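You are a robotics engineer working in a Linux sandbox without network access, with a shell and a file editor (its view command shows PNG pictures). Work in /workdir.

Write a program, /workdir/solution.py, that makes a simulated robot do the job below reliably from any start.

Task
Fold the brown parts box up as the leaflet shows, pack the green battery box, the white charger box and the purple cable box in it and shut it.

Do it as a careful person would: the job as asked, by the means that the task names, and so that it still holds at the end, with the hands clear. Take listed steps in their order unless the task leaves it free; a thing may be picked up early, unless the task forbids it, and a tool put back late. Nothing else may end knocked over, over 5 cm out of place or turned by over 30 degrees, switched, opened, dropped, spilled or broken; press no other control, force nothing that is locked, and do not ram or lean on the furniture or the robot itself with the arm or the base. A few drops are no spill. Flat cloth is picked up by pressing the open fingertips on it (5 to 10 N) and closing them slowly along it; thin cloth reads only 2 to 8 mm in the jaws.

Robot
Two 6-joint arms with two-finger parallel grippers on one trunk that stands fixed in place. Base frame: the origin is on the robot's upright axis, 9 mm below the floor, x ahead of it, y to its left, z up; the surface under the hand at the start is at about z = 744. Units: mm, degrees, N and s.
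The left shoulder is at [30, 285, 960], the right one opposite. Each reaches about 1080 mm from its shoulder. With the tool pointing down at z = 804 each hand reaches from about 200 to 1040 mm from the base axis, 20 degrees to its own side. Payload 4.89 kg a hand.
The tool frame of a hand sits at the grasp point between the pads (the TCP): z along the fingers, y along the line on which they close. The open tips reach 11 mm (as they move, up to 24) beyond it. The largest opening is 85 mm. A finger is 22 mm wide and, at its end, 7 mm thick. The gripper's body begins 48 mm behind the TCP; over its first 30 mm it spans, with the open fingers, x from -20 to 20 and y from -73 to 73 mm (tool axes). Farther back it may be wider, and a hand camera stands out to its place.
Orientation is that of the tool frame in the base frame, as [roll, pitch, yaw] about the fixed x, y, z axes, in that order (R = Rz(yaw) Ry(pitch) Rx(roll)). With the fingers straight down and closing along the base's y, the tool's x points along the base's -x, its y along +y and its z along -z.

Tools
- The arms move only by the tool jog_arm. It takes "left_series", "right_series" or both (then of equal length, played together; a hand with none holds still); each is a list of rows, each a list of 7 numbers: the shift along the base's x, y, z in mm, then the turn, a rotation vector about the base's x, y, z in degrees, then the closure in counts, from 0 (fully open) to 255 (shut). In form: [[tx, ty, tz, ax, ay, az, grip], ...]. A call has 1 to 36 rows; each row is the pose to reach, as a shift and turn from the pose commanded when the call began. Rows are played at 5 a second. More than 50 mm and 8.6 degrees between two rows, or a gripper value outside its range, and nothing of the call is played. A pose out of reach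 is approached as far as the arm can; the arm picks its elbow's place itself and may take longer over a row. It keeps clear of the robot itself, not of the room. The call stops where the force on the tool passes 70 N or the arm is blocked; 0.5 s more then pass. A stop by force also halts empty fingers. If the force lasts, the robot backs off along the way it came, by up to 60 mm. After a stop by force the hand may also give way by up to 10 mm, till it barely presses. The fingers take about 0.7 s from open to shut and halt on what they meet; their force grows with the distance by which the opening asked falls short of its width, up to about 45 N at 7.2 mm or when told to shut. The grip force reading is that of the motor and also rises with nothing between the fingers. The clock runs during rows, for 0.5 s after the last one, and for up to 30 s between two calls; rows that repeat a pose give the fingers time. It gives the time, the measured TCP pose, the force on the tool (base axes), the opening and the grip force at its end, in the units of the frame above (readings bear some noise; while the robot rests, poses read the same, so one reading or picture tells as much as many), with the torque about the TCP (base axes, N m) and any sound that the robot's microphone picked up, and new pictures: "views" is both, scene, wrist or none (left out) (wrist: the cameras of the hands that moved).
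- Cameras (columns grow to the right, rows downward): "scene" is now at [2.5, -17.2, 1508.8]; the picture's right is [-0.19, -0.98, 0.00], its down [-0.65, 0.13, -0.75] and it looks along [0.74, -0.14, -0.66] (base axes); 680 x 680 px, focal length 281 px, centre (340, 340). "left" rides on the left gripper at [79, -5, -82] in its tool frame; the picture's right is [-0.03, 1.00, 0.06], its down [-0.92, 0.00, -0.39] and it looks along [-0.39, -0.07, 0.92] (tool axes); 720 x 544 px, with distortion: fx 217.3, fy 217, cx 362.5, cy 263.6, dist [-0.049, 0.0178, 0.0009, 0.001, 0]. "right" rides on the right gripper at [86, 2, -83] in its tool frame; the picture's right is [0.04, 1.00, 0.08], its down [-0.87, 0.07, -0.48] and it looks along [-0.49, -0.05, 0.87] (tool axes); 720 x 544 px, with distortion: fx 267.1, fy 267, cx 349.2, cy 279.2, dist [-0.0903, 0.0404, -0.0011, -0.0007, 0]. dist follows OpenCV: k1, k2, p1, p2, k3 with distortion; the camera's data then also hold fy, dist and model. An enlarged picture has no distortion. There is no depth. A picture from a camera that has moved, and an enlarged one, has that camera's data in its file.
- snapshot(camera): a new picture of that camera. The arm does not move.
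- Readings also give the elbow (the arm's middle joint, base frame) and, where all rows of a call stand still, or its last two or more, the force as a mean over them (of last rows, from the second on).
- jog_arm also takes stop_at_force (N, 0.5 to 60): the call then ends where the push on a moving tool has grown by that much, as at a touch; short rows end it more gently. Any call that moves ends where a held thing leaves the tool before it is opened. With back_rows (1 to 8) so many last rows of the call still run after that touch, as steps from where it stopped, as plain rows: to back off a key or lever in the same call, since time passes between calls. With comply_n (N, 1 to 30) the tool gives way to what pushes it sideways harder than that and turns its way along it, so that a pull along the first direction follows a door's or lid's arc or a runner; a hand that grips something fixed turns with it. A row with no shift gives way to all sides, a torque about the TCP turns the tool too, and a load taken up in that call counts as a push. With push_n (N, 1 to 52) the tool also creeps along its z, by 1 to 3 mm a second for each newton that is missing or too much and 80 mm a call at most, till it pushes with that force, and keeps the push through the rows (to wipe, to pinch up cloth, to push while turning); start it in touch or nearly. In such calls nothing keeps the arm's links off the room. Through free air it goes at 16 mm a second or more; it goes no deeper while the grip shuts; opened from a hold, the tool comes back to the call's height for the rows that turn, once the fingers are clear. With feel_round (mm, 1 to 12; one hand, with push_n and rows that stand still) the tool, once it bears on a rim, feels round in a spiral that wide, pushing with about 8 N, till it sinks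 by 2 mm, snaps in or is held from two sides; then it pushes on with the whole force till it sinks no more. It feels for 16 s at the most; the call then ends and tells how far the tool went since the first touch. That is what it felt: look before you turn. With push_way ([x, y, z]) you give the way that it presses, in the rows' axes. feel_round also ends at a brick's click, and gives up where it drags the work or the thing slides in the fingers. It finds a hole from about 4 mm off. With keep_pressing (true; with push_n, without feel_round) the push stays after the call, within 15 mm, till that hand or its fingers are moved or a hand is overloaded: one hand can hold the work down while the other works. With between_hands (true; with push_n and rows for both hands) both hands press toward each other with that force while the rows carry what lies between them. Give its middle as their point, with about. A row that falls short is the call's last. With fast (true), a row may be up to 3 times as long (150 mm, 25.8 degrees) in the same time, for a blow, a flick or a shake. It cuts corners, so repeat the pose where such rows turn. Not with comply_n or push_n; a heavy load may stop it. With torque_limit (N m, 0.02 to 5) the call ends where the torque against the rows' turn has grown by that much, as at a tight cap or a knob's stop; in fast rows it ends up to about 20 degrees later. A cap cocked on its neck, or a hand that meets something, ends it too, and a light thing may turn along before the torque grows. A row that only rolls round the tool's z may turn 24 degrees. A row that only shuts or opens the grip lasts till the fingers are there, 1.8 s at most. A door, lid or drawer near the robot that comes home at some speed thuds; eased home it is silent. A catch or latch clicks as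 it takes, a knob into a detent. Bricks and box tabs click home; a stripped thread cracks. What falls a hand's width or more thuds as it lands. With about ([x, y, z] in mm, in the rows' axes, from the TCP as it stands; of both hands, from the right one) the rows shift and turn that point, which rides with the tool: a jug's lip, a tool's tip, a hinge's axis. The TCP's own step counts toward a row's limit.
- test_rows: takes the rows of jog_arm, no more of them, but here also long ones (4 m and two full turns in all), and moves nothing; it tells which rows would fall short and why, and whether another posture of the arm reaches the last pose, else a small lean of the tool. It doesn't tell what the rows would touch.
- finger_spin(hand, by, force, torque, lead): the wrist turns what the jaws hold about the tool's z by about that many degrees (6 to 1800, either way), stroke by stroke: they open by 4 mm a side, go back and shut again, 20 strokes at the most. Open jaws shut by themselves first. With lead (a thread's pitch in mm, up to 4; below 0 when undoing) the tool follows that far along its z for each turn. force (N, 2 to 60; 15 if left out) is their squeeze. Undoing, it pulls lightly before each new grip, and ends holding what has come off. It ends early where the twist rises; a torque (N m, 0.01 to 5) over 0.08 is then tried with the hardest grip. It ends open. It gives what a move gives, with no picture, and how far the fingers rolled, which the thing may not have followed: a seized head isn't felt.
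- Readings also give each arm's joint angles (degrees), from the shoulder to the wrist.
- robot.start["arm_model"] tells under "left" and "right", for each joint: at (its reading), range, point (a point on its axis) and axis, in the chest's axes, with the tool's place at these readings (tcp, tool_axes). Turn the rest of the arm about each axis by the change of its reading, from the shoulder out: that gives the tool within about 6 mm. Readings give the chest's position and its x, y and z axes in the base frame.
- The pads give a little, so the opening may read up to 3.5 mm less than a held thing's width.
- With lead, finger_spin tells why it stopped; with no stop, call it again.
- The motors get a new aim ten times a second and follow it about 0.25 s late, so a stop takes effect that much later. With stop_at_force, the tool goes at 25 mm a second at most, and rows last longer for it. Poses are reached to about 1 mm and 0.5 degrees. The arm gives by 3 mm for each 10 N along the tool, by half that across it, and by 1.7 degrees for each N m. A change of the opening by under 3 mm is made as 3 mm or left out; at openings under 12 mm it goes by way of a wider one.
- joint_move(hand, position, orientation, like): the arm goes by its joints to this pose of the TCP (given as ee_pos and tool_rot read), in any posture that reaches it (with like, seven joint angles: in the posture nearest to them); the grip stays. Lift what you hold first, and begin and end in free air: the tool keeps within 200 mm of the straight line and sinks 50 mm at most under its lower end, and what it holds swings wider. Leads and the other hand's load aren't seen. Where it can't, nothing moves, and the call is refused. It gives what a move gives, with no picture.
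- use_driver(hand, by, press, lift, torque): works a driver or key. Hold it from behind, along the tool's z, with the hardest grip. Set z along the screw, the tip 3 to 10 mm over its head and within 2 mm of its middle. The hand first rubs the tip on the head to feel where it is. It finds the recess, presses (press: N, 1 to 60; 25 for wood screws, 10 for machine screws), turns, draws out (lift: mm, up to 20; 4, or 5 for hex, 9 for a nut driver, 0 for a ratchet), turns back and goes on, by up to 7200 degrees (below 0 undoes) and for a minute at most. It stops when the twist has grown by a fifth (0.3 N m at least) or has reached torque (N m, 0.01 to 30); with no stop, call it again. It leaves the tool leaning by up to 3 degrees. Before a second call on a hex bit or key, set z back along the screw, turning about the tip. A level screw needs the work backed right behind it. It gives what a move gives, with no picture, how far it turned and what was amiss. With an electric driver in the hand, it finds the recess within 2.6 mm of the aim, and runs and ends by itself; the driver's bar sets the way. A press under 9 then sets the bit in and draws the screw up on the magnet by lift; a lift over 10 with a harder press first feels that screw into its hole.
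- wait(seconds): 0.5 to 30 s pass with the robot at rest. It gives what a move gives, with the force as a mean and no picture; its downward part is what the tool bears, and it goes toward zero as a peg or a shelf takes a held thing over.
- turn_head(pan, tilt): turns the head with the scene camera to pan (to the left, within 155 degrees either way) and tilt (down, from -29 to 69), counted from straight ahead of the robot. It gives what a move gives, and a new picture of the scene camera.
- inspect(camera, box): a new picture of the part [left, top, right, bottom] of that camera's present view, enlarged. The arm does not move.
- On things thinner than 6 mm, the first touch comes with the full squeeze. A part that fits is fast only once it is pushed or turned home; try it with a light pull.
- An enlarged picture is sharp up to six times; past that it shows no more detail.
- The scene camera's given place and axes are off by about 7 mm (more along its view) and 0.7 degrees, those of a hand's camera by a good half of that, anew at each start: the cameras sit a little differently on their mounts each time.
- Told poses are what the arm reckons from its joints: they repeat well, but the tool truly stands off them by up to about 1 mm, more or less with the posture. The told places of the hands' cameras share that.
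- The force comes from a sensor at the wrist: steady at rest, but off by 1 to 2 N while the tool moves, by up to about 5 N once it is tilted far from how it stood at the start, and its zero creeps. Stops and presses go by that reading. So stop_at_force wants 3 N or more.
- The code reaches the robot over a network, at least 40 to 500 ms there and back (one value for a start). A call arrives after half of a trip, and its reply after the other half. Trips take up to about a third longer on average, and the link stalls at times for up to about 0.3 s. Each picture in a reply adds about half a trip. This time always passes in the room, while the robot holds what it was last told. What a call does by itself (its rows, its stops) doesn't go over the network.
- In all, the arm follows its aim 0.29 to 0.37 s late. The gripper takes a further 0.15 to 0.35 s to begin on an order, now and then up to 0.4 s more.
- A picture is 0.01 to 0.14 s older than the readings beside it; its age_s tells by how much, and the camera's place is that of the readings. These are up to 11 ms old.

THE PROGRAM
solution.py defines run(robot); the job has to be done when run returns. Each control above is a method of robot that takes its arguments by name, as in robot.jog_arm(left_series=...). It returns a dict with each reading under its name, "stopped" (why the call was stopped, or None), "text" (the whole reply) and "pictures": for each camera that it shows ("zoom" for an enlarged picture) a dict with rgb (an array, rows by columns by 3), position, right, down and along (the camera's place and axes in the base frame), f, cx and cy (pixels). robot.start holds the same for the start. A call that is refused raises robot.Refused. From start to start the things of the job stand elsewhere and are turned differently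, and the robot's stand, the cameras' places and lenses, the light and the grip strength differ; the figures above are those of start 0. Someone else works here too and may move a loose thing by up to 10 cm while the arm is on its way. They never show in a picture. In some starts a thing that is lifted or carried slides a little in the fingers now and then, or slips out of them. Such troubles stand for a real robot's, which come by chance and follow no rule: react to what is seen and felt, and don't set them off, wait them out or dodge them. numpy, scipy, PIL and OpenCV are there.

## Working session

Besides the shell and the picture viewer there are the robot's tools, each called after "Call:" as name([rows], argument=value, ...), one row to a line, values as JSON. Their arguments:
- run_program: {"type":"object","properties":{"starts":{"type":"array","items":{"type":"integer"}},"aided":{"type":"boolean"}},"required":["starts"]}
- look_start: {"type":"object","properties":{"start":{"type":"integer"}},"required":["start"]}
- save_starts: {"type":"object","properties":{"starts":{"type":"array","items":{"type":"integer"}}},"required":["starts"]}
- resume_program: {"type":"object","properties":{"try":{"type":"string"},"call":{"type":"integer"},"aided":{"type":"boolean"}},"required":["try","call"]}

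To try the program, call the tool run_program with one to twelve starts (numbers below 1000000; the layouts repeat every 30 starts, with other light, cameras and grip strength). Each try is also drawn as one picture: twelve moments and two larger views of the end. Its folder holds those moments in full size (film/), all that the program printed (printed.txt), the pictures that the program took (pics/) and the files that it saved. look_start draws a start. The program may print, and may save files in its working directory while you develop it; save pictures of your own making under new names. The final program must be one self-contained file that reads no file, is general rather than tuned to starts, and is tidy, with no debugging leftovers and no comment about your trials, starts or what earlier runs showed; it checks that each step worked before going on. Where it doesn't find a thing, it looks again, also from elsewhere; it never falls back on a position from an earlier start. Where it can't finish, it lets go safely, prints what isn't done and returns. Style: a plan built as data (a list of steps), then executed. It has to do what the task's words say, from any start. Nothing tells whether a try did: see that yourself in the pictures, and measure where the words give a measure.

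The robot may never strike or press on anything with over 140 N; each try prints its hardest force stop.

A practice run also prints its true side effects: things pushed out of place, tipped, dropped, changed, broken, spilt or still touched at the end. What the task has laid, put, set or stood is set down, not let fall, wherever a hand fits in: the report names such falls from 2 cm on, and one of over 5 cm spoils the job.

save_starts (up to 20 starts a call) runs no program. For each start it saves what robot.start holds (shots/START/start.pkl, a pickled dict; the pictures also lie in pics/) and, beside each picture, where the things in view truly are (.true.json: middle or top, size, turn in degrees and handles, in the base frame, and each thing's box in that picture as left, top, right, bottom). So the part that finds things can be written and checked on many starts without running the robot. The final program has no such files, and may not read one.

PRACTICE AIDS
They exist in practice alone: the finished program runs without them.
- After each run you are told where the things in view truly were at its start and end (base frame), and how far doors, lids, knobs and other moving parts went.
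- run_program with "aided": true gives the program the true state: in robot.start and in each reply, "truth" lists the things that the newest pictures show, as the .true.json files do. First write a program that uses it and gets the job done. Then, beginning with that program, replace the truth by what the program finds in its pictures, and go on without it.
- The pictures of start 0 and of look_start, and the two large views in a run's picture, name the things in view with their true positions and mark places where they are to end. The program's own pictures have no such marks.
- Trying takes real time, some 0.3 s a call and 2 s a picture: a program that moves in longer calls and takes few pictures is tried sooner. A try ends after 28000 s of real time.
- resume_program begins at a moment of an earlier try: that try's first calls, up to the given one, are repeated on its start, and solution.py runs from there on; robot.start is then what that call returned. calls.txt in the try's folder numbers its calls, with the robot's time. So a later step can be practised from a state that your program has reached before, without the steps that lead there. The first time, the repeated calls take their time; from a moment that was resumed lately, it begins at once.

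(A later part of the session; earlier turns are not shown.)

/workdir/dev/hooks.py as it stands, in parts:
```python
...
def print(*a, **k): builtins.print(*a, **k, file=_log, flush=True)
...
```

Call:
run_program(starts=[42,53,58,55,37,47,57])

```text
start 42: the program ran to its end; ended at 753 s after 376 calls; force stops 0; side effects: none; picture: runs/029_start42/film.png
truly, at the start (base frame, mm): brown parts box middle [712.0, -356.0, 729.0], turned 120.0 degrees; green battery box middle [681.0, -771.0, 737.0], turned -33.0 degrees; brown parts box inside top [711.0, -357.0, 730.0], turned 120.0 degrees; white charger box middle [882.0, 124.0, 740.0], turned -23.0 degrees; purple cable box middle [785.0, -751.0, 736.0], turned 171.0 degrees; brown parts box lid flap middle [448.0, -510.0, 729.0], turned to -0.0 degrees (shut 90.0, open 0.0); brown parts box lid middle [533.0, -461.0, 729.0], turned to -0.0 degrees (shut 90.0, open 0.0); brown parts box left lid wing middle [589.0, -564.0, 729.0], turned to 0.0 degrees (shut 90.0, open 0.0); brown parts box right lid wing middle [470.0, -361.0, 729.0], turned to 0.0 degrees (shut 90.0, open 0.0); brown parts box back wall middle [621.0, -409.0, 729.0], turned to -0.0 degrees (shut 90.0, open 0.0); brown parts box left back ear middle [685.0, -518.0, 729.0], turned to 0.0 degrees (shut 90.0, open 0.0); brown parts box right back ear middle [557.0, -300.0, 729.0], turned to 0.0 degrees (shut 90.0, open 0.0); brown parts box right side middle [648.0, -246.0, 729.0], turned to 0.0 degrees (shut 90.0, open 0.0); brown parts box left side middle [776.0, -466.0, 729.0], turned to -0.0 degrees (shut 90.0, open 0.0); brown parts box right front ear middle [740.0, -193.0, 729.0], turned to 0.0 degrees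 (shut 90.0, open 0.0)
truly, at the end (base frame, mm): brown parts box middle [707.0, 100.0, 729.0], turned -178.0 degrees; brown parts box right back ear middle [636.0, 21.0, 755.0], turned to 89.6 degrees (shut 90.0, open 0.0); brown parts box wall top middle [705.0, 178.0, 781.0], turned to 88.6 degrees (shut 90.0, open 0.0); brown parts box front wall middle [705.0, 180.0, 755.0], turned to 89.5 degrees (shut 90.0, open 0.0); brown parts box inner wall middle [705.0, 175.0, 755.0], turned to 90.6 degrees (shut 90.0, open 0.0); brown parts box lid flap middle [705.0, 172.0, 757.0], turned to 86.9 degrees (shut 90.0, open 0.0); brown parts box back wall middle [710.0, 20.0, 755.0], turned to 87.7 degrees (shut 90.0, open 0.0); brown parts box right lid wing middle [610.0, 95.0, 759.0], turned to 90.0 degrees (shut 90.0, open 0.0); brown parts box right side middle [606.0, 97.0, 755.0], turned to 89.3 degrees (shut 90.0, open 0.0); brown parts box lid middle [707.0, 95.0, 780.0], turned to 92.9 degrees (shut 90.0, open 0.0); brown parts box left side middle [809.0, 104.0, 755.0], turned to 89.3 degrees (shut 90.0, open 0.0)
truly, parts that move: brown parts box lid flap turns from 90 (shut) to 0 (open) degrees: -0 at the start, -0 to 98.5 on the way, 86.9 at the end; brown parts box lid turns from 90 (shut) to 0 (open) degrees: -0 at the start, -2 to 92.9 on the way, 92.9 at the end; brown parts box left lid wing turns from 90 (shut) to 0 (open) degrees: 0 at the start, 0 to 171.4 on the way, 93.5 at the end; brown parts box right lid wing turns from 90 (shut) to 0 (open) degrees: 0 at the start, 0 to 168.5 on the way, 90 at the end; brown parts box back wall turns from 90 (shut) to 0 (open) degrees: -0 at the start, -0.1 to 90.5 on the way, 87.7 at the end; brown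 parts box left back ear turns from 90 (shut) to 0 (open) degrees: 0 at the start, -25.1 to 167 on the way, 89.5 at the end; brown parts box right back ear turns from 90 (shut) to 0 (open) degrees: 0 at the start, -20.4 to 171.7 on the way, 89.6 at the end; brown parts box right side turns from 90 (shut) to 0 (open) degrees: 0 at the start, 0 to 147.3 on the way, 89.3 at the end

start 53: the program ran to its end; ended at 554 s after 297 calls; force stops 0; side effects: none; picture: runs/029_start53/film.png
truly, at the start (base frame, mm): brown parts box middle [756.0, 81.0, 738.0], turned -164.0 degrees; green battery box middle [854.0, 302.0, 746.0], turned 80.0 degrees; brown parts box inside top [756.0, 80.0, 739.0], turned -164.0 degrees; white charger box middle [994.0, -261.0, 750.0], turned 65.0 degrees; purple cable box middle [880.0, -343.0, 746.0], turned 71.0 degrees; brown parts box right lid wing middle [703.0, -155.0, 738.0], turned to 0.0 degrees (shut 90.0, open 0.0); brown parts box right front ear middle [604.0, 148.0, 738.0], turned to -0.0 degrees (shut 90.0, open 0.0); brown parts box lid flap middle [843.0, -212.0, 738.0], turned to 0.0 degrees (shut 90.0, open 0.0); brown parts box right side middle [634.0, 45.0, 738.0], turned to 0.0 degrees (shut 90.0, open 0.0); brown parts box lid middle [815.0, -118.0, 738.0], turned to 0.0 degrees (shut 90.0, open 0.0); brown parts box right back ear middle [664.0, -55.0, 738.0], turned to 0.0 degrees (shut 90.0, open 0.0); brown parts box wall top middle [718.0, 210.0, 738.0], turned to -0.0 degrees (shut 90.0, open 0.0); brown parts box inner wall middle [710.0, 237.0, 738.0], turned to -0.0 degrees (shut 90.0, open 0.0); brown parts box front wall middle [726.0, 183.0, 738.0], turned to -0.0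 degrees (shut 90.0, open 0.0); brown parts box back wall middle [786.0, -20.0, 738.0], turned to -0.0 degrees (shut 90.0, open 0.0); brown parts box left lid wing middle [929.0, -88.0, 738.0], turned to 0.0 degrees (shut 90.0, open 0.0)
truly, at the end (base frame, mm): brown parts box middle [626.0, 43.0, 770.0], turned -170.0 degrees; green battery box middle [923.0, 360.0, 746.0], turned 80.0 degrees; brown parts box inside top [626.0, 41.0, 771.0], turned -170.0 degrees; white charger box middle [994.0, -261.0, 750.0], turned 65.0 degrees; purple cable box middle [880.0, -343.0, 746.0], turned 71.0 degrees; brown parts box right lid wing middle [547.0, -180.0, 738.0], turned to 0.0 degrees (shut 90.0, open 0.0); brown parts box lid flap middle [680.0, -251.0, 743.0], turned to 11.5 degrees (shut 90.0, open 0.0); brown parts box lid middle [662.0, -155.0, 738.0], turned to -0.9 degrees (shut 90.0, open 0.0); brown parts box right front ear middle [544.0, 89.0, 825.0], turned to 89.6 degrees (shut 90.0, open 0.0); brown parts box right back ear middle [568.0, -50.0, 763.0], turned to 89.8 degrees (shut 90.0, open 0.0); brown parts box front wall middle [614.0, 104.0, 826.0], turned to 89.5 degrees (shut 90.0, open 0.0); brown parts box wall top middle [616.0, 92.0, 849.0], turned to 88.5 degrees (shut 90.0, open 0.0); brown parts box inner wall middle [615.0, 100.0, 824.0], turned to 90.7 degrees (shut 90.0, open 0.0); brown parts box left lid wing middle [757.0, -141.0, 759.0], turned to 93.3 degrees (shut 90.0, open 0.0); brown parts box back wall middle [643.0, -55.0, 738.0], turned to 24.3 degrees (shut 90.0, open 0.0); brown parts box right side middle [528.0, 14.0, 794.0], turned to 89.1 degrees (shut 90.0, open 0.0)
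truly, parts that move: brown parts box right lid wing turns from 90 (shut) to 0 (open) degrees: 0 at the start, 0 to 0 on the way, 0 at the end; brown parts box right front ear turns from 90 (shut) to 0 (open) degrees: -0 at the start, -22 to 139.6 on the way, 89.6 at the end; brown parts box lid flap turns from 90 (shut) to 0 (open) degrees: 0 at the start, 0 to 22.4 on the way, 11.5 at the end; brown parts box right side turns from 90 (shut) to 0 (open) degrees: 0 at the start, 0 to 147.9 on the way, 89.1 at the end; brown parts box lid turns from 90 (shut) to 0 (open) degrees: 0 at the start, -2 to 0.1 on the way, -0.9 at the end; brown parts box right back ear turns from 90 (shut) to 0 (open) degrees: 0 at the start, -21.9 to 170.1 on the way, 89.8 at the end; brown parts box wall top turns from 90 (shut) to 0 (open) degrees: -0 at the start, -0 to 110.8 on the way, 88.5 at the end; brown parts box inner wall turns from 90 (shut) to 0 (open) degrees: -0 at the start, -0 to 105.3 on the way, 90.7 at the end

start 58: the program ran to its end; ended at 451 s after 251 calls; force stops 0; side effects: order lid is still touched; picture: runs/029_start58/film.png
truly, at the start (base frame, mm): brown parts box middle [758.0, 49.0, 731.0], turned 179.0 degrees; green battery box middle [787.0, 334.0, 739.0], turned 11.0 degrees; brown parts box inside top [758.0, 48.0, 732.0], turned 179.0 degrees; white charger box middle [681.0, -449.0, 741.0], turned 109.0 degrees; purple cable box middle [773.0, -392.0, 739.0], turned -149.0 degrees; brown parts box right front ear middle [634.0, 159.0, 731.0], turned to -0.0 degrees (shut 90.0, open 0.0); brown parts box right lid wing middle [635.0, -159.0, 731.0], turned to 0.0 degrees (shut 90.0, open 0.0); brown parts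 box right side middle [631.0, 52.0, 731.0], turned to 0.0 degrees (shut 90.0, open 0.0); brown parts box lid flap middle [751.0, -257.0, 731.0], turned to 0.0 degrees (shut 90.0, open 0.0); brown parts box front wall middle [761.0, 155.0, 731.0], turned to -0.0 degrees (shut 90.0, open 0.0); brown parts box wall top middle [762.0, 183.0, 731.0], turned to -0.0 degrees (shut 90.0, open 0.0); brown parts box inner wall middle [762.0, 211.0, 731.0], turned to -0.0 degrees (shut 90.0, open 0.0); brown parts box right back ear middle [629.0, -53.0, 731.0], turned to 0.0 degrees (shut 90.0, open 0.0); brown parts box lid middle [753.0, -159.0, 731.0], turned to 0.0 degrees (shut 90.0, open 0.0); brown parts box back wall middle [756.0, -57.0, 731.0], turned to -0.0 degrees (shut 90.0, open 0.0)
truly, at the end (base frame, mm): brown parts box middle [623.0, 41.0, 762.0], turned -171.0 degrees; white charger box middle [681.0, -449.0, 741.0], turned 109.0 degrees; purple cable box middle [773.0, -392.0, 739.0], turned -149.0 degrees; brown parts box lid middle [653.0, -158.0, 731.0], turned to -0.5 degrees (shut 90.0, open 0.0); brown parts box back wall middle [638.0, -57.0, 731.0], turned to 23.0 degrees (shut 90.0, open 0.0); brown parts box right lid wing middle [537.0, -179.0, 731.0], turned to 0.0 degrees (shut 90.0, open 0.0); brown parts box left lid wing middle [750.0, -148.0, 752.0], turned to 90.0 degrees (shut 90.0, open 0.0); brown parts box lid flap middle [668.0, -253.0, 740.0], turned to 23.0 degrees (shut 90.0, open 0.0); brown parts box right back ear middle [563.0, -50.0, 756.0], turned to 89.6 degrees (shut 90.0, open 0.0); brown parts box left back ear middle [708.0, -29.0, 756.0], turned to 88.9 degrees (shut 90.0, open 0.0); brown parts box right side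 middle [525.0, 16.0, 786.0], turned to 89.2 degrees (shut 90.0, open 0.0); brown parts box left side middle [725.0, 46.0, 786.0], turned to 89.2 degrees (shut 90.0, open 0.0); brown parts box inner wall middle [615.0, 99.0, 815.0], turned to 89.9 degrees (shut 90.0, open 0.0); brown parts box wall top middle [616.0, 92.0, 840.0], turned to 89.3 degrees (shut 90.0, open 0.0); brown parts box front wall middle [614.0, 104.0, 817.0], turned to 89.5 degrees (shut 90.0, open 0.0); brown parts box right front ear middle [543.0, 91.0, 816.0], turned to 89.6 degrees (shut 90.0, open 0.0)
truly, parts that move: brown parts box right front ear turns from 90 (shut) to 0 (open) degrees: -0 at the start, -19.5 to 140.1 on the way, 89.6 at the end; brown parts box right lid wing turns from 90 (shut) to 0 (open) degrees: 0 at the start, 0 to 0 on the way, 0 at the end; brown parts box right side turns from 90 (shut) to 0 (open) degrees: 0 at the start, 0 to 146.9 on the way, 89.2 at the end; brown parts box lid flap turns from 90 (shut) to 0 (open) degrees: 0 at the start, 0 to 23 on the way, 23 at the end; brown parts box front wall turns from 90 (shut) to 0 (open) degrees: -0 at the start, -0 to 94.8 on the way, 89.5 at the end; brown parts box wall top turns from 90 (shut) to 0 (open) degrees: -0 at the start, -0 to 111.8 on the way, 89.3 at the end; brown parts box inner wall turns from 90 (shut) to 0 (open) degrees: -0 at the start, -0 to 96.5 on the way, 89.9 at the end; brown parts box right back ear turns from 90 (shut) to 0 (open) degrees: 0 at the start, -19.4 to 171.3 on the way, 89.6 at the end

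start 55: the program ran to its end; ended at 775 s after 409 calls; force stops 0; side effects: none; picture: runs/029_start55/film.png
truly, at the start (base frame, mm): brown parts box middle [808.0, -208.0, 731.0], turned 163.0 degrees; green battery box middle [936.0, -534.0, 738.0], turned 108.0 degrees; brown parts box inside top [807.0, -209.0, 732.0], turned 163.0 degrees; white charger box middle [675.0, -428.0, 744.0], turned -76.0 degrees; purple cable box middle [915.0, 149.0, 739.0], turned -70.0 degrees; brown parts box lid flap middle [718.0, -500.0, 731.0], turned to 0.0 degrees (shut 90.0, open 0.0); brown parts box right lid wing middle [633.0, -376.0, 731.0], turned to 0.0 degrees (shut 90.0, open 0.0); brown parts box lid middle [747.0, -407.0, 731.0], turned to 0.0 degrees (shut 90.0, open 0.0); brown parts box right back ear middle [656.0, -272.0, 731.0], turned to 0.0 degrees (shut 90.0, open 0.0); brown parts box back wall middle [777.0, -309.0, 731.0], turned to -0.0 degrees (shut 90.0, open 0.0); brown parts box left lid wing middle [859.0, -445.0, 731.0], turned to 0.0 degrees (shut 90.0, open 0.0); brown parts box right front ear middle [717.0, -69.0, 731.0], turned to 0.0 degrees (shut 90.0, open 0.0); brown parts box left back ear middle [898.0, -345.0, 731.0], turned to 0.0 degrees (shut 90.0, open 0.0); brown parts box right side middle [686.0, -171.0, 731.0], turned to 0.0 degrees (shut 90.0, open 0.0)
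truly, at the end (base frame, mm): brown parts box wall top middle [752.0, 285.0, 783.0], turned to 88.6 degrees (shut 90.0, open 0.0); brown parts box right back ear middle [671.0, 133.0, 757.0], turned to 89.6 degrees (shut 90.0, open 0.0); brown parts box front wall middle [752.0, 287.0, 757.0], turned to 89.5 degrees (shut 90.0, open 0.0); brown parts box inner wall middle [752.0, 282.0, 757.0], turned to 90.6 degrees (shut 90.0, open 0.0); brown parts box lid flap middle [751.0, 278.0, 759.0], turned to 86.9 degrees (shut 90.0, open 0.0); brown parts box back wall middle [744.0, 127.0, 757.0], turned to 87.7 degrees (shut 90.0, open 0.0); brown parts box right lid wing middle [651.0, 210.0, 761.0], turned to 89.9 degrees (shut 90.0, open 0.0); brown parts box right side middle [647.0, 212.0, 757.0], turned to 89.3 degrees (shut 90.0, open 0.0); brown parts box lid middle [748.0, 202.0, 782.0], turned to 93.0 degrees (shut 90.0, open 0.0); brown parts box left side middle [849.0, 203.0, 757.0], turned to 89.3 degrees (shut 90.0, open 0.0)
truly, parts that move: brown parts box lid flap turns from 90 (shut) to 0 (open) degrees: 0 at the start, 0 to 97.2 on the way, 86.9 at the end; brown parts box right lid wing turns from 90 (shut) to 0 (open) degrees: 0 at the start, 0 to 166.6 on the way, 89.9 at the end; brown parts box lid turns from 90 (shut) to 0 (open) degrees: 0 at the start, -1.9 to 93 on the way, 93 at the end; brown parts box right back ear turns from 90 (shut) to 0 (open) degrees: 0 at the start, -19.2 to 172 on the way, 89.6 at the end; brown parts box back wall turns from 90 (shut) to 0 (open) degrees: -0 at the start, -0.1 to 90.5 on the way, 87.7 at the end; brown parts box left lid wing turns from 90 (shut) to 0 (open) degrees: 0 at the start, 0 to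 170.8 on the way, 93.1 at the end; brown parts box right front ear turns from 90 (shut) to 0 (open) degrees: 0 at the start, -19.3 to 140.2 on the way, 89.6 at the end; brown parts box left back ear turns from 90 (shut) to 0 (open) degrees: 0 at the start, -24.1 to 167.4 on the way, 89.6 at the end

start 37: the program ran to its end; ended at 742 s after 357 calls; force stops 0; side effects: none; picture: runs/029_start37/film.png
truly, at the start (base frame, mm): brown parts box middle [778.0, -71.0, 744.0], turned 171.0 degrees; green battery box middle [813.0, -422.0, 753.0], turned 112.0 degrees; brown parts box inside top [778.0, -72.0, 745.0], turned 171.0 degrees; white charger box middle [975.0, -323.0, 754.0], turned 15.0 degrees; purple cable box middle [914.0, 243.0, 752.0], turned -160.0 degrees; brown parts box right front ear middle [670.0, 54.0, 744.0], turned to -0.0 degrees (shut 90.0, open 0.0); brown parts box inner wall middle [804.0, 89.0, 744.0], turned to -0.0 degrees (shut 90.0, open 0.0); brown parts box wall top middle [799.0, 61.0, 744.0], turned to -0.0 degrees (shut 90.0, open 0.0); brown parts box front wall middle [795.0, 33.0, 744.0], turned to -0.0 degrees (shut 90.0, open 0.0); brown parts box right side middle [653.0, -51.0, 744.0], turned to -0.0 degrees (shut 90.0, open 0.0); brown parts box right lid wing middle [628.0, -261.0, 744.0], turned to 0.0 degrees (shut 90.0, open 0.0); brown parts box left front ear middle [920.0, 14.0, 744.0], turned to -0.0 degrees (shut 90.0, open 0.0); brown parts box right back ear middle [636.0, -155.0, 744.0], turned to 0.0 degrees (shut 90.0, open 0.0); brown parts box lid flap middle [730.0, -373.0, 744.0], turned to -0.0 degrees (shut 90.0, open 0.0); brown parts box lid middle [745.0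, -276.0, 744.0], turned to 0.0 degrees (shut 90.0, open 0.0); brown parts box left side middle [904.0, -91.0, 744.0], turned to 0.0 degrees (shut 90.0, open 0.0)
truly, at the end (base frame, mm): brown parts box wall top middle [723.0, 183.0, 796.0], turned to 89.4 degrees (shut 90.0, open 0.0); brown parts box front wall middle [722.0, 185.0, 770.0], turned to 89.5 degrees (shut 90.0, open 0.0); brown parts box inner wall middle [723.0, 180.0, 771.0], turned to 89.8 degrees (shut 90.0, open 0.0); brown parts box lid flap middle [723.0, 176.0, 771.0], turned to 86.6 degrees (shut 90.0, open 0.0); brown parts box right side middle [633.0, 92.0, 770.0], turned to 89.3 degrees (shut 90.0, open 0.0); brown parts box right lid wing middle [637.0, 90.0, 774.0], turned to 89.8 degrees (shut 90.0, open 0.0); brown parts box back wall middle [744.0, 26.0, 770.0], turned to 87.8 degrees (shut 90.0, open 0.0); brown parts box lid middle [734.0, 100.0, 795.0], turned to 93.3 degrees (shut 90.0, open 0.0); brown parts box left side middle [834.0, 120.0, 770.0], turned to 89.3 degrees (shut 90.0, open 0.0)
truly, parts that move: brown parts box right front ear turns from 90 (shut) to 0 (open) degrees: -0 at the start, -20.3 to 139 on the way, 89.6 at the end; brown parts box inner wall turns from 90 (shut) to 0 (open) degrees: -0 at the start, -0 to 99.3 on the way, 89.8 at the end; brown parts box wall top turns from 90 (shut) to 0 (open) degrees: -0 at the start, -0 to 113 on the way, 89.4 at the end; brown parts box front wall turns from 90 (shut) to 0 (open) degrees: -0 at the start, -0 to 94.9 on the way, 89.5 at the end; brown parts box right side turns from 90 (shut) to 0 (open) degrees: -0 at the start, -0 to 147.2 on the way, 89.3 at the end; brown parts box right lid wing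 turns from 90 (shut) to 0 (open) degrees: 0 at the start, 0 to 168.9 on the way, 89.8 at the end; brown parts box left front ear turns from 90 (shut) to 0 (open) degrees: -0 at the start, -25.4 to 137.8 on the way, 89.6 at the end; brown parts box right back ear turns from 90 (shut) to 0 (open) degrees: 0 at the start, -20.3 to 171.6 on the way, 89.6 at the end

start 47: the program ran to its end; ended at 649 s after 372 calls; force stops 0; side effects: none; picture: runs/029_start47/film.png
truly, at the start (base frame, mm): brown parts box middle [818.0, 33.0, 734.0], turned 169.0 degrees; green battery box middle [787.0, 293.0, 741.0], turned 98.0 degrees; brown parts box inside top [818.0, 32.0, 735.0], turned 169.0 degrees; white charger box middle [697.0, -475.0, 746.0], turned -175.0 degrees; purple cable box middle [755.0, -436.0, 742.0], turned -178.0 degrees; brown parts box right front ear middle [713.0, 161.0, 734.0], turned to -0.0 degrees (shut 90.0, open 0.0); brown parts box right side middle [693.0, 56.0, 734.0], turned to 0.0 degrees (shut 90.0, open 0.0); brown parts box lid flap middle [761.0, -268.0, 734.0], turned to 0.0 degrees (shut 90.0, open 0.0); brown parts box right back ear middle [674.0, -47.0, 734.0], turned to 0.0 degrees (shut 90.0, open 0.0); brown parts box front wall middle [837.0, 137.0, 734.0], turned to -0.0 degrees (shut 90.0, open 0.0); brown parts box wall top middle [843.0, 165.0, 734.0], turned to -0.0 degrees (shut 90.0, open 0.0); brown parts box inner wall middle [848.0, 192.0, 734.0], turned to -0.0 degrees (shut 90.0, open 0.0); brown parts box right lid wing middle [663.0, -153.0, 734.0], turned to 0.0 degrees (shut 90.0, open 0.0); brown parts box lid middle [779.0, -171.0, 734.0], turned to 0.0 degrees (shut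 90.0, open 0.0); brown parts box back wall middle [798.0, -71.0, 734.0], turned to -0.0 degrees (shut 90.0, open 0.0); alcohol spray bottle middle [928.0, -622.0, 837.0], turned -128.0 degrees
truly, at the end (base frame, mm): brown parts box wall top middle [724.0, 105.0, 786.0], turned to 89.1 degrees (shut 90.0, open 0.0); brown parts box front wall middle [724.0, 108.0, 760.0], turned to 89.5 degrees (shut 90.0, open 0.0); brown parts box inner wall middle [725.0, 103.0, 761.0], turned to 90.1 degrees (shut 90.0, open 0.0); brown parts box lid flap middle [725.0, 99.0, 761.0], turned to 86.5 degrees (shut 90.0, open 0.0); brown parts box right side middle [627.0, 23.0, 760.0], turned to 89.4 degrees (shut 90.0, open 0.0); brown parts box right lid wing middle [631.0, 21.0, 764.0], turned to 90.2 degrees (shut 90.0, open 0.0); brown parts box back wall middle [732.0, -53.0, 760.0], turned to 87.8 degrees (shut 90.0, open 0.0); brown parts box lid middle [728.0, 22.0, 785.0], turned to 93.4 degrees (shut 90.0, open 0.0); brown parts box left side middle [829.0, 33.0, 760.0], turned to 89.4 degrees (shut 90.0, open 0.0)
truly, parts that move: brown parts box right front ear turns from 90 (shut) to 0 (open) degrees: -0 at the start, -19.2 to 139.3 on the way, 89.6 at the end; brown parts box right side turns from 90 (shut) to 0 (open) degrees: 0 at the start, 0 to 146.8 on the way, 89.4 at the end; brown parts box lid flap turns from 90 (shut) to 0 (open) degrees: 0 at the start, 0 to 99 on the way, 86.5 at the end; brown parts box right back ear turns from 90 (shut) to 0 (open) degrees: 0 at the start, -19.2 to 170.9 on the way, 89.5 at the end; brown parts box front wall turns from 90 (shut) to 0 (open) degrees: -0 at the start, -0 to 94.7 on the way, 89.5 at the end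; brown parts box wall top turns from 90 (shut) to 0 (open) degrees: -0 at the start, -0 to 112.3 on the way, 89.1 at the end; brown parts box inner wall turns from 90 (shut) to 0 (open) degrees: -0 at the start, -0 to 93 on the way, 90.1 at the end; brown parts box right lid wing turns from 90 (shut) to 0 (open) degrees: 0 at the start, 0 to 168.2 on the way, 90.2 at the end

start 57: the program ran to its end; ended at 745 s after 393 calls; force stops 0; side effects: none; picture: runs/029_start57/film.png
truly, at the start (base frame, mm): brown parts box middle [811.0, -118.0, 737.0], turned -166.0 degrees; green battery box middle [757.0, -487.0, 745.0], turned -165.0 degrees; brown parts box inside top [811.0, -119.0, 738.0], turned -166.0 degrees; white charger box middle [916.0, -553.0, 748.0], turned 56.0 degrees; purple cable box middle [948.0, 127.0, 746.0], turned 171.0 degrees; brown parts box right front ear middle [663.0, -45.0, 737.0], turned to -0.0 degrees (shut 90.0, open 0.0); brown parts box inner wall middle [772.0, 40.0, 737.0], turned to -0.0 degrees (shut 90.0, open 0.0); brown parts box right lid wing middle [747.0, -351.0, 737.0], turned to 0.0 degrees (shut 90.0, open 0.0); brown parts box wall top middle [779.0, 12.0, 737.0], turned to -0.0 degrees (shut 90.0, open 0.0); brown parts box front wall middle [786.0, -15.0, 737.0], turned to -0.0 degrees (shut 90.0, open 0.0); brown parts box right back ear middle [713.0, -250.0, 737.0], turned to 0.0 degrees (shut 90.0, open 0.0); brown parts box right side middle [688.0, -148.0, 737.0], turned to 0.0 degrees (shut 90.0, open 0.0); brown parts box lid flap middle [884.0, -415.0, 737.0], turned to 0.0 degrees (shut 90.0, open 0.0); brown parts box lid middle [861.0, -319.0, 737.0], turned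 to 0.0 degrees (shut 90.0, open 0.0); brown parts box back wall middle [836.0, -220.0, 737.0], turned to -0.0 degrees (shut 90.0, open 0.0); brown parts box left front ear middle [909.0, 16.0, 737.0], turned to -0.0 degrees (shut 90.0, open 0.0)
truly, at the end (base frame, mm): brown parts box wall top middle [807.0, 92.0, 789.0], turned to 88.5 degrees (shut 90.0, open 0.0); brown parts box front wall middle [807.0, 94.0, 763.0], turned to 89.5 degrees (shut 90.0, open 0.0); brown parts box inner wall middle [807.0, 89.0, 764.0], turned to 90.7 degrees (shut 90.0, open 0.0); brown parts box right back ear middle [729.0, -61.0, 763.0], turned to 89.6 degrees (shut 90.0, open 0.0); brown parts box lid flap middle [807.0, 86.0, 764.0], turned to 86.4 degrees (shut 90.0, open 0.0); brown parts box right side middle [703.0, 17.0, 763.0], turned to 89.4 degrees (shut 90.0, open 0.0); brown parts box right lid wing middle [707.0, 15.0, 767.0], turned to 89.7 degrees (shut 90.0, open 0.0); brown parts box back wall middle [802.0, -66.0, 763.0], turned to 87.8 degrees (shut 90.0, open 0.0); brown parts box lid middle [804.0, 9.0, 787.0], turned to 93.5 degrees (shut 90.0, open 0.0); brown parts box left side middle [906.0, 12.0, 763.0], turned to 89.4 degrees (shut 90.0, open 0.0)
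truly, parts that move: brown parts box right front ear turns from 90 (shut) to 0 (open) degrees: -0 at the start, -19.6 to 139.4 on the way, 89.6 at the end; brown parts box inner wall turns from 90 (shut) to 0 (open) degrees: -0 at the start, -0 to 106.5 on the way, 90.7 at the end; brown parts box right lid wing turns from 90 (shut) to 0 (open) degrees: 0 at the start, 0 to 167.8 on the way, 89.7 at the end; brown parts box wall top turns from 90 (shut) to 0 (open) degrees: -0 at the start, -0 to 113.8 on the way, 88.5 at the end; brown parts box front wall turns from 90 (shut) to 0 (open) degrees: -0 at the start, -0 to 95.1 on the way, 89.5 at the end; brown parts box right back ear turns from 90 (shut) to 0 (open) degrees: 0 at the start, -19.6 to 170.7 on the way, 89.6 at the end; brown parts box right side turns from 90 (shut) to 0 (open) degrees: 0 at the start, 0 to 146.9 on the way, 89.4 at the end; brown parts box lid flap turns from 90 (shut) to 0 (open) degrees: 0 at the start, 0 to 99.1 on the way, 86.4 at the end
```

```bash
cd /workdir && cat > dev/logs <<'E'
#!/usr/bin/env python3
"""logs RUN [all]: what is unusual in the logs of all starts of a run"""
import sys,glob,re
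USUAL={'fs':[12,77,73,90],'ns':[77,73,90],'nfe':[73,90,84,95],'ffe':[72,90,84,95],'wt':[57,48,80,89],'iw':[92,97],'fw':[46,89],'nbe':[90,83],'fbe':[90,83],'bw':[28,25,88],'floor':[25,0],'fwg':[50,90],'flap':[50,87],'nwg':[91,83],'lid':[93]}
for d in sorted(glob.glob(f'/workdir/runs/{sys.argv[1]}*')):
    out=[]; step=''
    for l in open(d+'/log.txt'):
        l=' '.join(l.split()); m=re.match(r'\[(\d+) \w+ (\d+) t\d+\] ?(.*)',l)
        if m:
            step=f'[{m[1]}#{m[2]}] '
            if m[1]=='1': out.append(m[3])
            continue
        if len(sys.argv)<3:
            if l.startswith('look'):
                l=re.sub(r' (\w+)=(-?\d+)(?![\d!])',lambda k:'' if any(abs(int(k[2])-u)<5 for u in USUAL.get(k[1],[])) else k[0],l)
                l=re.sub(r' mv (\S+)',lambda k:'' if max(abs(int(x)) for x in k[1].split(','))<10 else k[0],l)
                if len(l.split())==3 and int(l.split()[2][1:])>=65: continue
            if l.endswith('click, click') or ('left the tool' in l and step.startswith('[11#')): continue
            if l.startswith('pick'): l=' '.join(l.split()[1:7]+l.split()[8:])
        out.append(step+l[:150]); step=''
    print('==',d.split('/')[-1],'|'.join(out))
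E
dev/logs 029
```

```text
== 029_start37 spot 665,81 -86 from 778,-71 261 aside ['green']|[1#13] item 19 green NONE|item 19 white moved 8,-11|item 24 white moved -8,11|31 green right 0 12 w54.1 got54.0 17.2N|[3#58] item 64 white moved 7,-10|[11#156] look 185 a94 wt=75|[16#226] look 238 a98 mv 10,-2,3|look 244 a97 fwg=95|[19#261] look 275 a95 wt=73 iw=105|[20#275] look 278 a95 wt=67 iw=110|283 green right 0 12 w53.4 got53.6 18.6N|[21#293] 305 white right 90 -12 w56.0 got54.8 19.8N|[22#316] look 320 a94 wt=62 iw=115|325 purple left 0 0 w35.3 got35.2 8.1N|[23#335] look 357 a93 mv 1,-11,0 fw=97|[24#357] The carton is folded, packed and shut.
== 029_start42 spot 636,93 -92 from 712,-355 211 aside []|[2#19] look 37 a88 mv -18,-7,-4|[11#150] look 180 a94 iw=86|[15#212] look 221 a80 fw=108|fold the back wall up: the front wall stands at 108 degrees|[16#244] look 262 a96 fwg=97|[20#293] 302 green right 180 0 w50.8 got50.3 20.3N|look 307 a88 wt=95 iw=84 fwg=97|[21#313] 323 white left 90 0 w56.4 got55.8 11.3N|[22#333] 343 purple right 0 0 w35.4 got34.7 12.3N|[23#354] look 376 a93 fw=97|[24#376] The carton is folded, packed and shut.
== 029_start47 spot 656,12 -90 from 819,32 259 aside []|[4#57] look 73 a79 fs=4|break the far side's crease: the far side stands at 4 degrees|[7#117] look 133 a62|[8#133] look 140 a63|[11#172] look 202 a85 wt=75 iw=102|[16#243] look 255 a94 wt=74|[19#278] look 283 a90 iw=105|look 292 a90 iw=108|[20#292] 300 green left 0 0 w52.1 got53.3 18.6N|look 304 a92 iw=104|[21#310] 320 white right 90 0 w58.3 got55.5 7.7N|look 324 a94 iw=107 fwg=96|[22#330] look 334 a90 wt=72 iw=111|340 purple right 0 0 w38.0 got36.0 10.7N|[23#350] look 354 a95 wt=68 iw=115|look 372 a95 wt=64 iw=119|[24#372] The carton is folded, packed and shut.
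== 029_start53 spot 628,51 -84 from 756,81 286 aside ['green']|[1#13] slide 19 green|item 28 green moved 68,58|[15#220] look 229 a83 wt=74 iw=103|[16#229] look 241 a97 iw=109|[17#247] STOP 250 stopped in row 10 (right hand): the force on the tool changed by as much as was|fold the flap: the card jams|look 259 a92 iw=106|STOP 269 stopped in row 10 (right hand): the force on the tool changed by as much as was|fold the flap: the card jams|look 278 a91 iw=103 fwg=98|STOP 288 stopped in row 10 (right hand): the force on the tool changed by as much as was|fold the flap: the card jams|look 297 a90 flap=-4|Not done: fold the flap; fold the near wing; stand the carton on the bench; pack the green battery box; pack the white charger box; pack the purple ca
== 029_start55 spot 676,200 -95 from 807,-208 253 aside ['purpl', 'white']|[1#13] item 19 green NONE|32 white right 180 0 w45.3 got44.4 11.9N|item 46 purple NONE|item 51 green NONE|item 51 purple moved -30,62|item 51 white moved -5,13|57 purple left 180 0 w41.3 got40.1 8.8N|[2#69] look 86 a96 mv -26,28,-2|[3#101] item 107 green NONE|[16#278] look 296 a98 fwg=95|[19#313] look 318 a93 iw=103|[20#327] 335 green right 0 0 w47.0 got46.8 5.4N|look 340 a89 wt=94 fwg=96|[21#346] 356 white right 0 0 w45.6 got44.4 11.1N|look 361 a91 wt=97|[22#367] 377 purple left 0 -12 w41.1 got40.1 9.1N|[24#409] The carton is folded, packed and shut.
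== 029_start57 spot 734,-6 -95 from 811,-117 284 aside ['green', 'purpl']|[1#13] 24 green right 0 0 w49.3 got49.6 18.0N|slide 36 purple|item 45 purple moved -21,37|54 purple left 180 0 w38.4 got37.7 16.2N|[16#265] look 277 a95 mv 10,-2,3 fwg=44|[20#314] 322 green right 0 0 w49.2 got49.6 18.2N|[21#332] look 336 a94 wt=75 iw=102|342 white right 0 0 w48.0 got47.3 19.6N|[22#352] look 356 a93 iw=103|361 purple left 0 0 w37.7 got37.7 7.0N|[23#371] look 375 a89 wt=69 iw=106|look 393 a93 mv 1,-14,0 fw=98 iw=108|[24#393] The carton is folded, packed and shut.
== 029_start58 spot 625,45 -87 from 759,48 269 aside ['green']|[1#13] 24 green left 0 0 w50.9 got51.2 19.6N|[17#239] NOTE 242 the right forearm leant on something, up to 33 N|STOP 242 stopped in row 9 (right hand): the arm was blocked (hand on something outside);|fold the flap: a move of the right hand fell short: stopped in row 9 (right hand): the arm was blocked (hand on something outside); the commanded pose|NOTE 243 the right forearm leant on something, up to 46 N|STOP 243 stopped in row 3 (right hand): the arm was blocked (forearm on something outside|fold the flap: a move of the right hand fell short: stopped in row 3 (right hand): the arm was blocked (forearm on something outside); the commanded p|NOTE 246 the right forearm leant on something, up to 22 N|STOP 246 stopped in row 9 (right hand): the arm was blocked (forearm on something outside|fold the flap: a move of the right hand fell short: stopped in row 9 (right hand): the arm was blocked (forearm on something outside); the commanded p|NOTE 247 the right forearm leant on something, up to 49 N|STOP 247 stopped in row 3 (right hand): the arm was blocked; the commanded pose is now th|fold the flap: a move of the right hand fell short: stopped in row 3 (right hand):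 the arm was blocked; the commanded pose is now the measured one|NOTE 250 the right forearm leant on something, up to 37 N|STOP 250 stopped in row 9 (right hand): the arm was blocked (hand on something outside);|fold the flap: a move of the right hand fell short: stopped in row 9 (right hand): the arm was blocked (hand on something outside); the commanded pose|NOTE 251 the right forearm leant on something, up to 56 N|STOP 251 stopped in row 3 (right hand): the arm was blocked (forearm on something outside|fold the flap: a move of the right hand fell short: stopped in row 3 (right hand): the arm was blocked (forearm on something outside); the commanded p|Not done: fold the flap; fold the near wing; stand the carton on the bench; pack the green battery box; pack the white charger box; pack the purple ca
```

```bash
cd /workdir; ls dev dev/src; wc -l dev/src/*
```

```text
dev:
build.py
collect.py
dry.py
e1.py
e2.py
e3.py
e4.py
e5.py
e6.py
e7.py
e8.py
geom.py
hooks.py
items.py
leaf.png
lib.py
log
logs
m0.png
m1.png
m2.png
mont.py
old
outl.py
rect.npy
src
sub.py
summ.py
top.py
v.png
x.py
x2.py
xlib.py

dev/src:
10_base.py
20_carton.py
30_cameras.py
32_fitting.py
34_room.py
36_goods.py
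40_worker.py
42_packing.py
44_folding.py
50_plan.py
  308 dev/src/10_base.py
  137 dev/src/20_carton.py
  136 dev/src/30_cameras.py
  148 dev/src/32_fitting.py
  120 dev/src/34_room.py
   92 dev/src/36_goods.py
  129 dev/src/40_worker.py
  236 dev/src/42_packing.py
  381 dev/src/44_folding.py
  109 dev/src/50_plan.py
 1796 total
```

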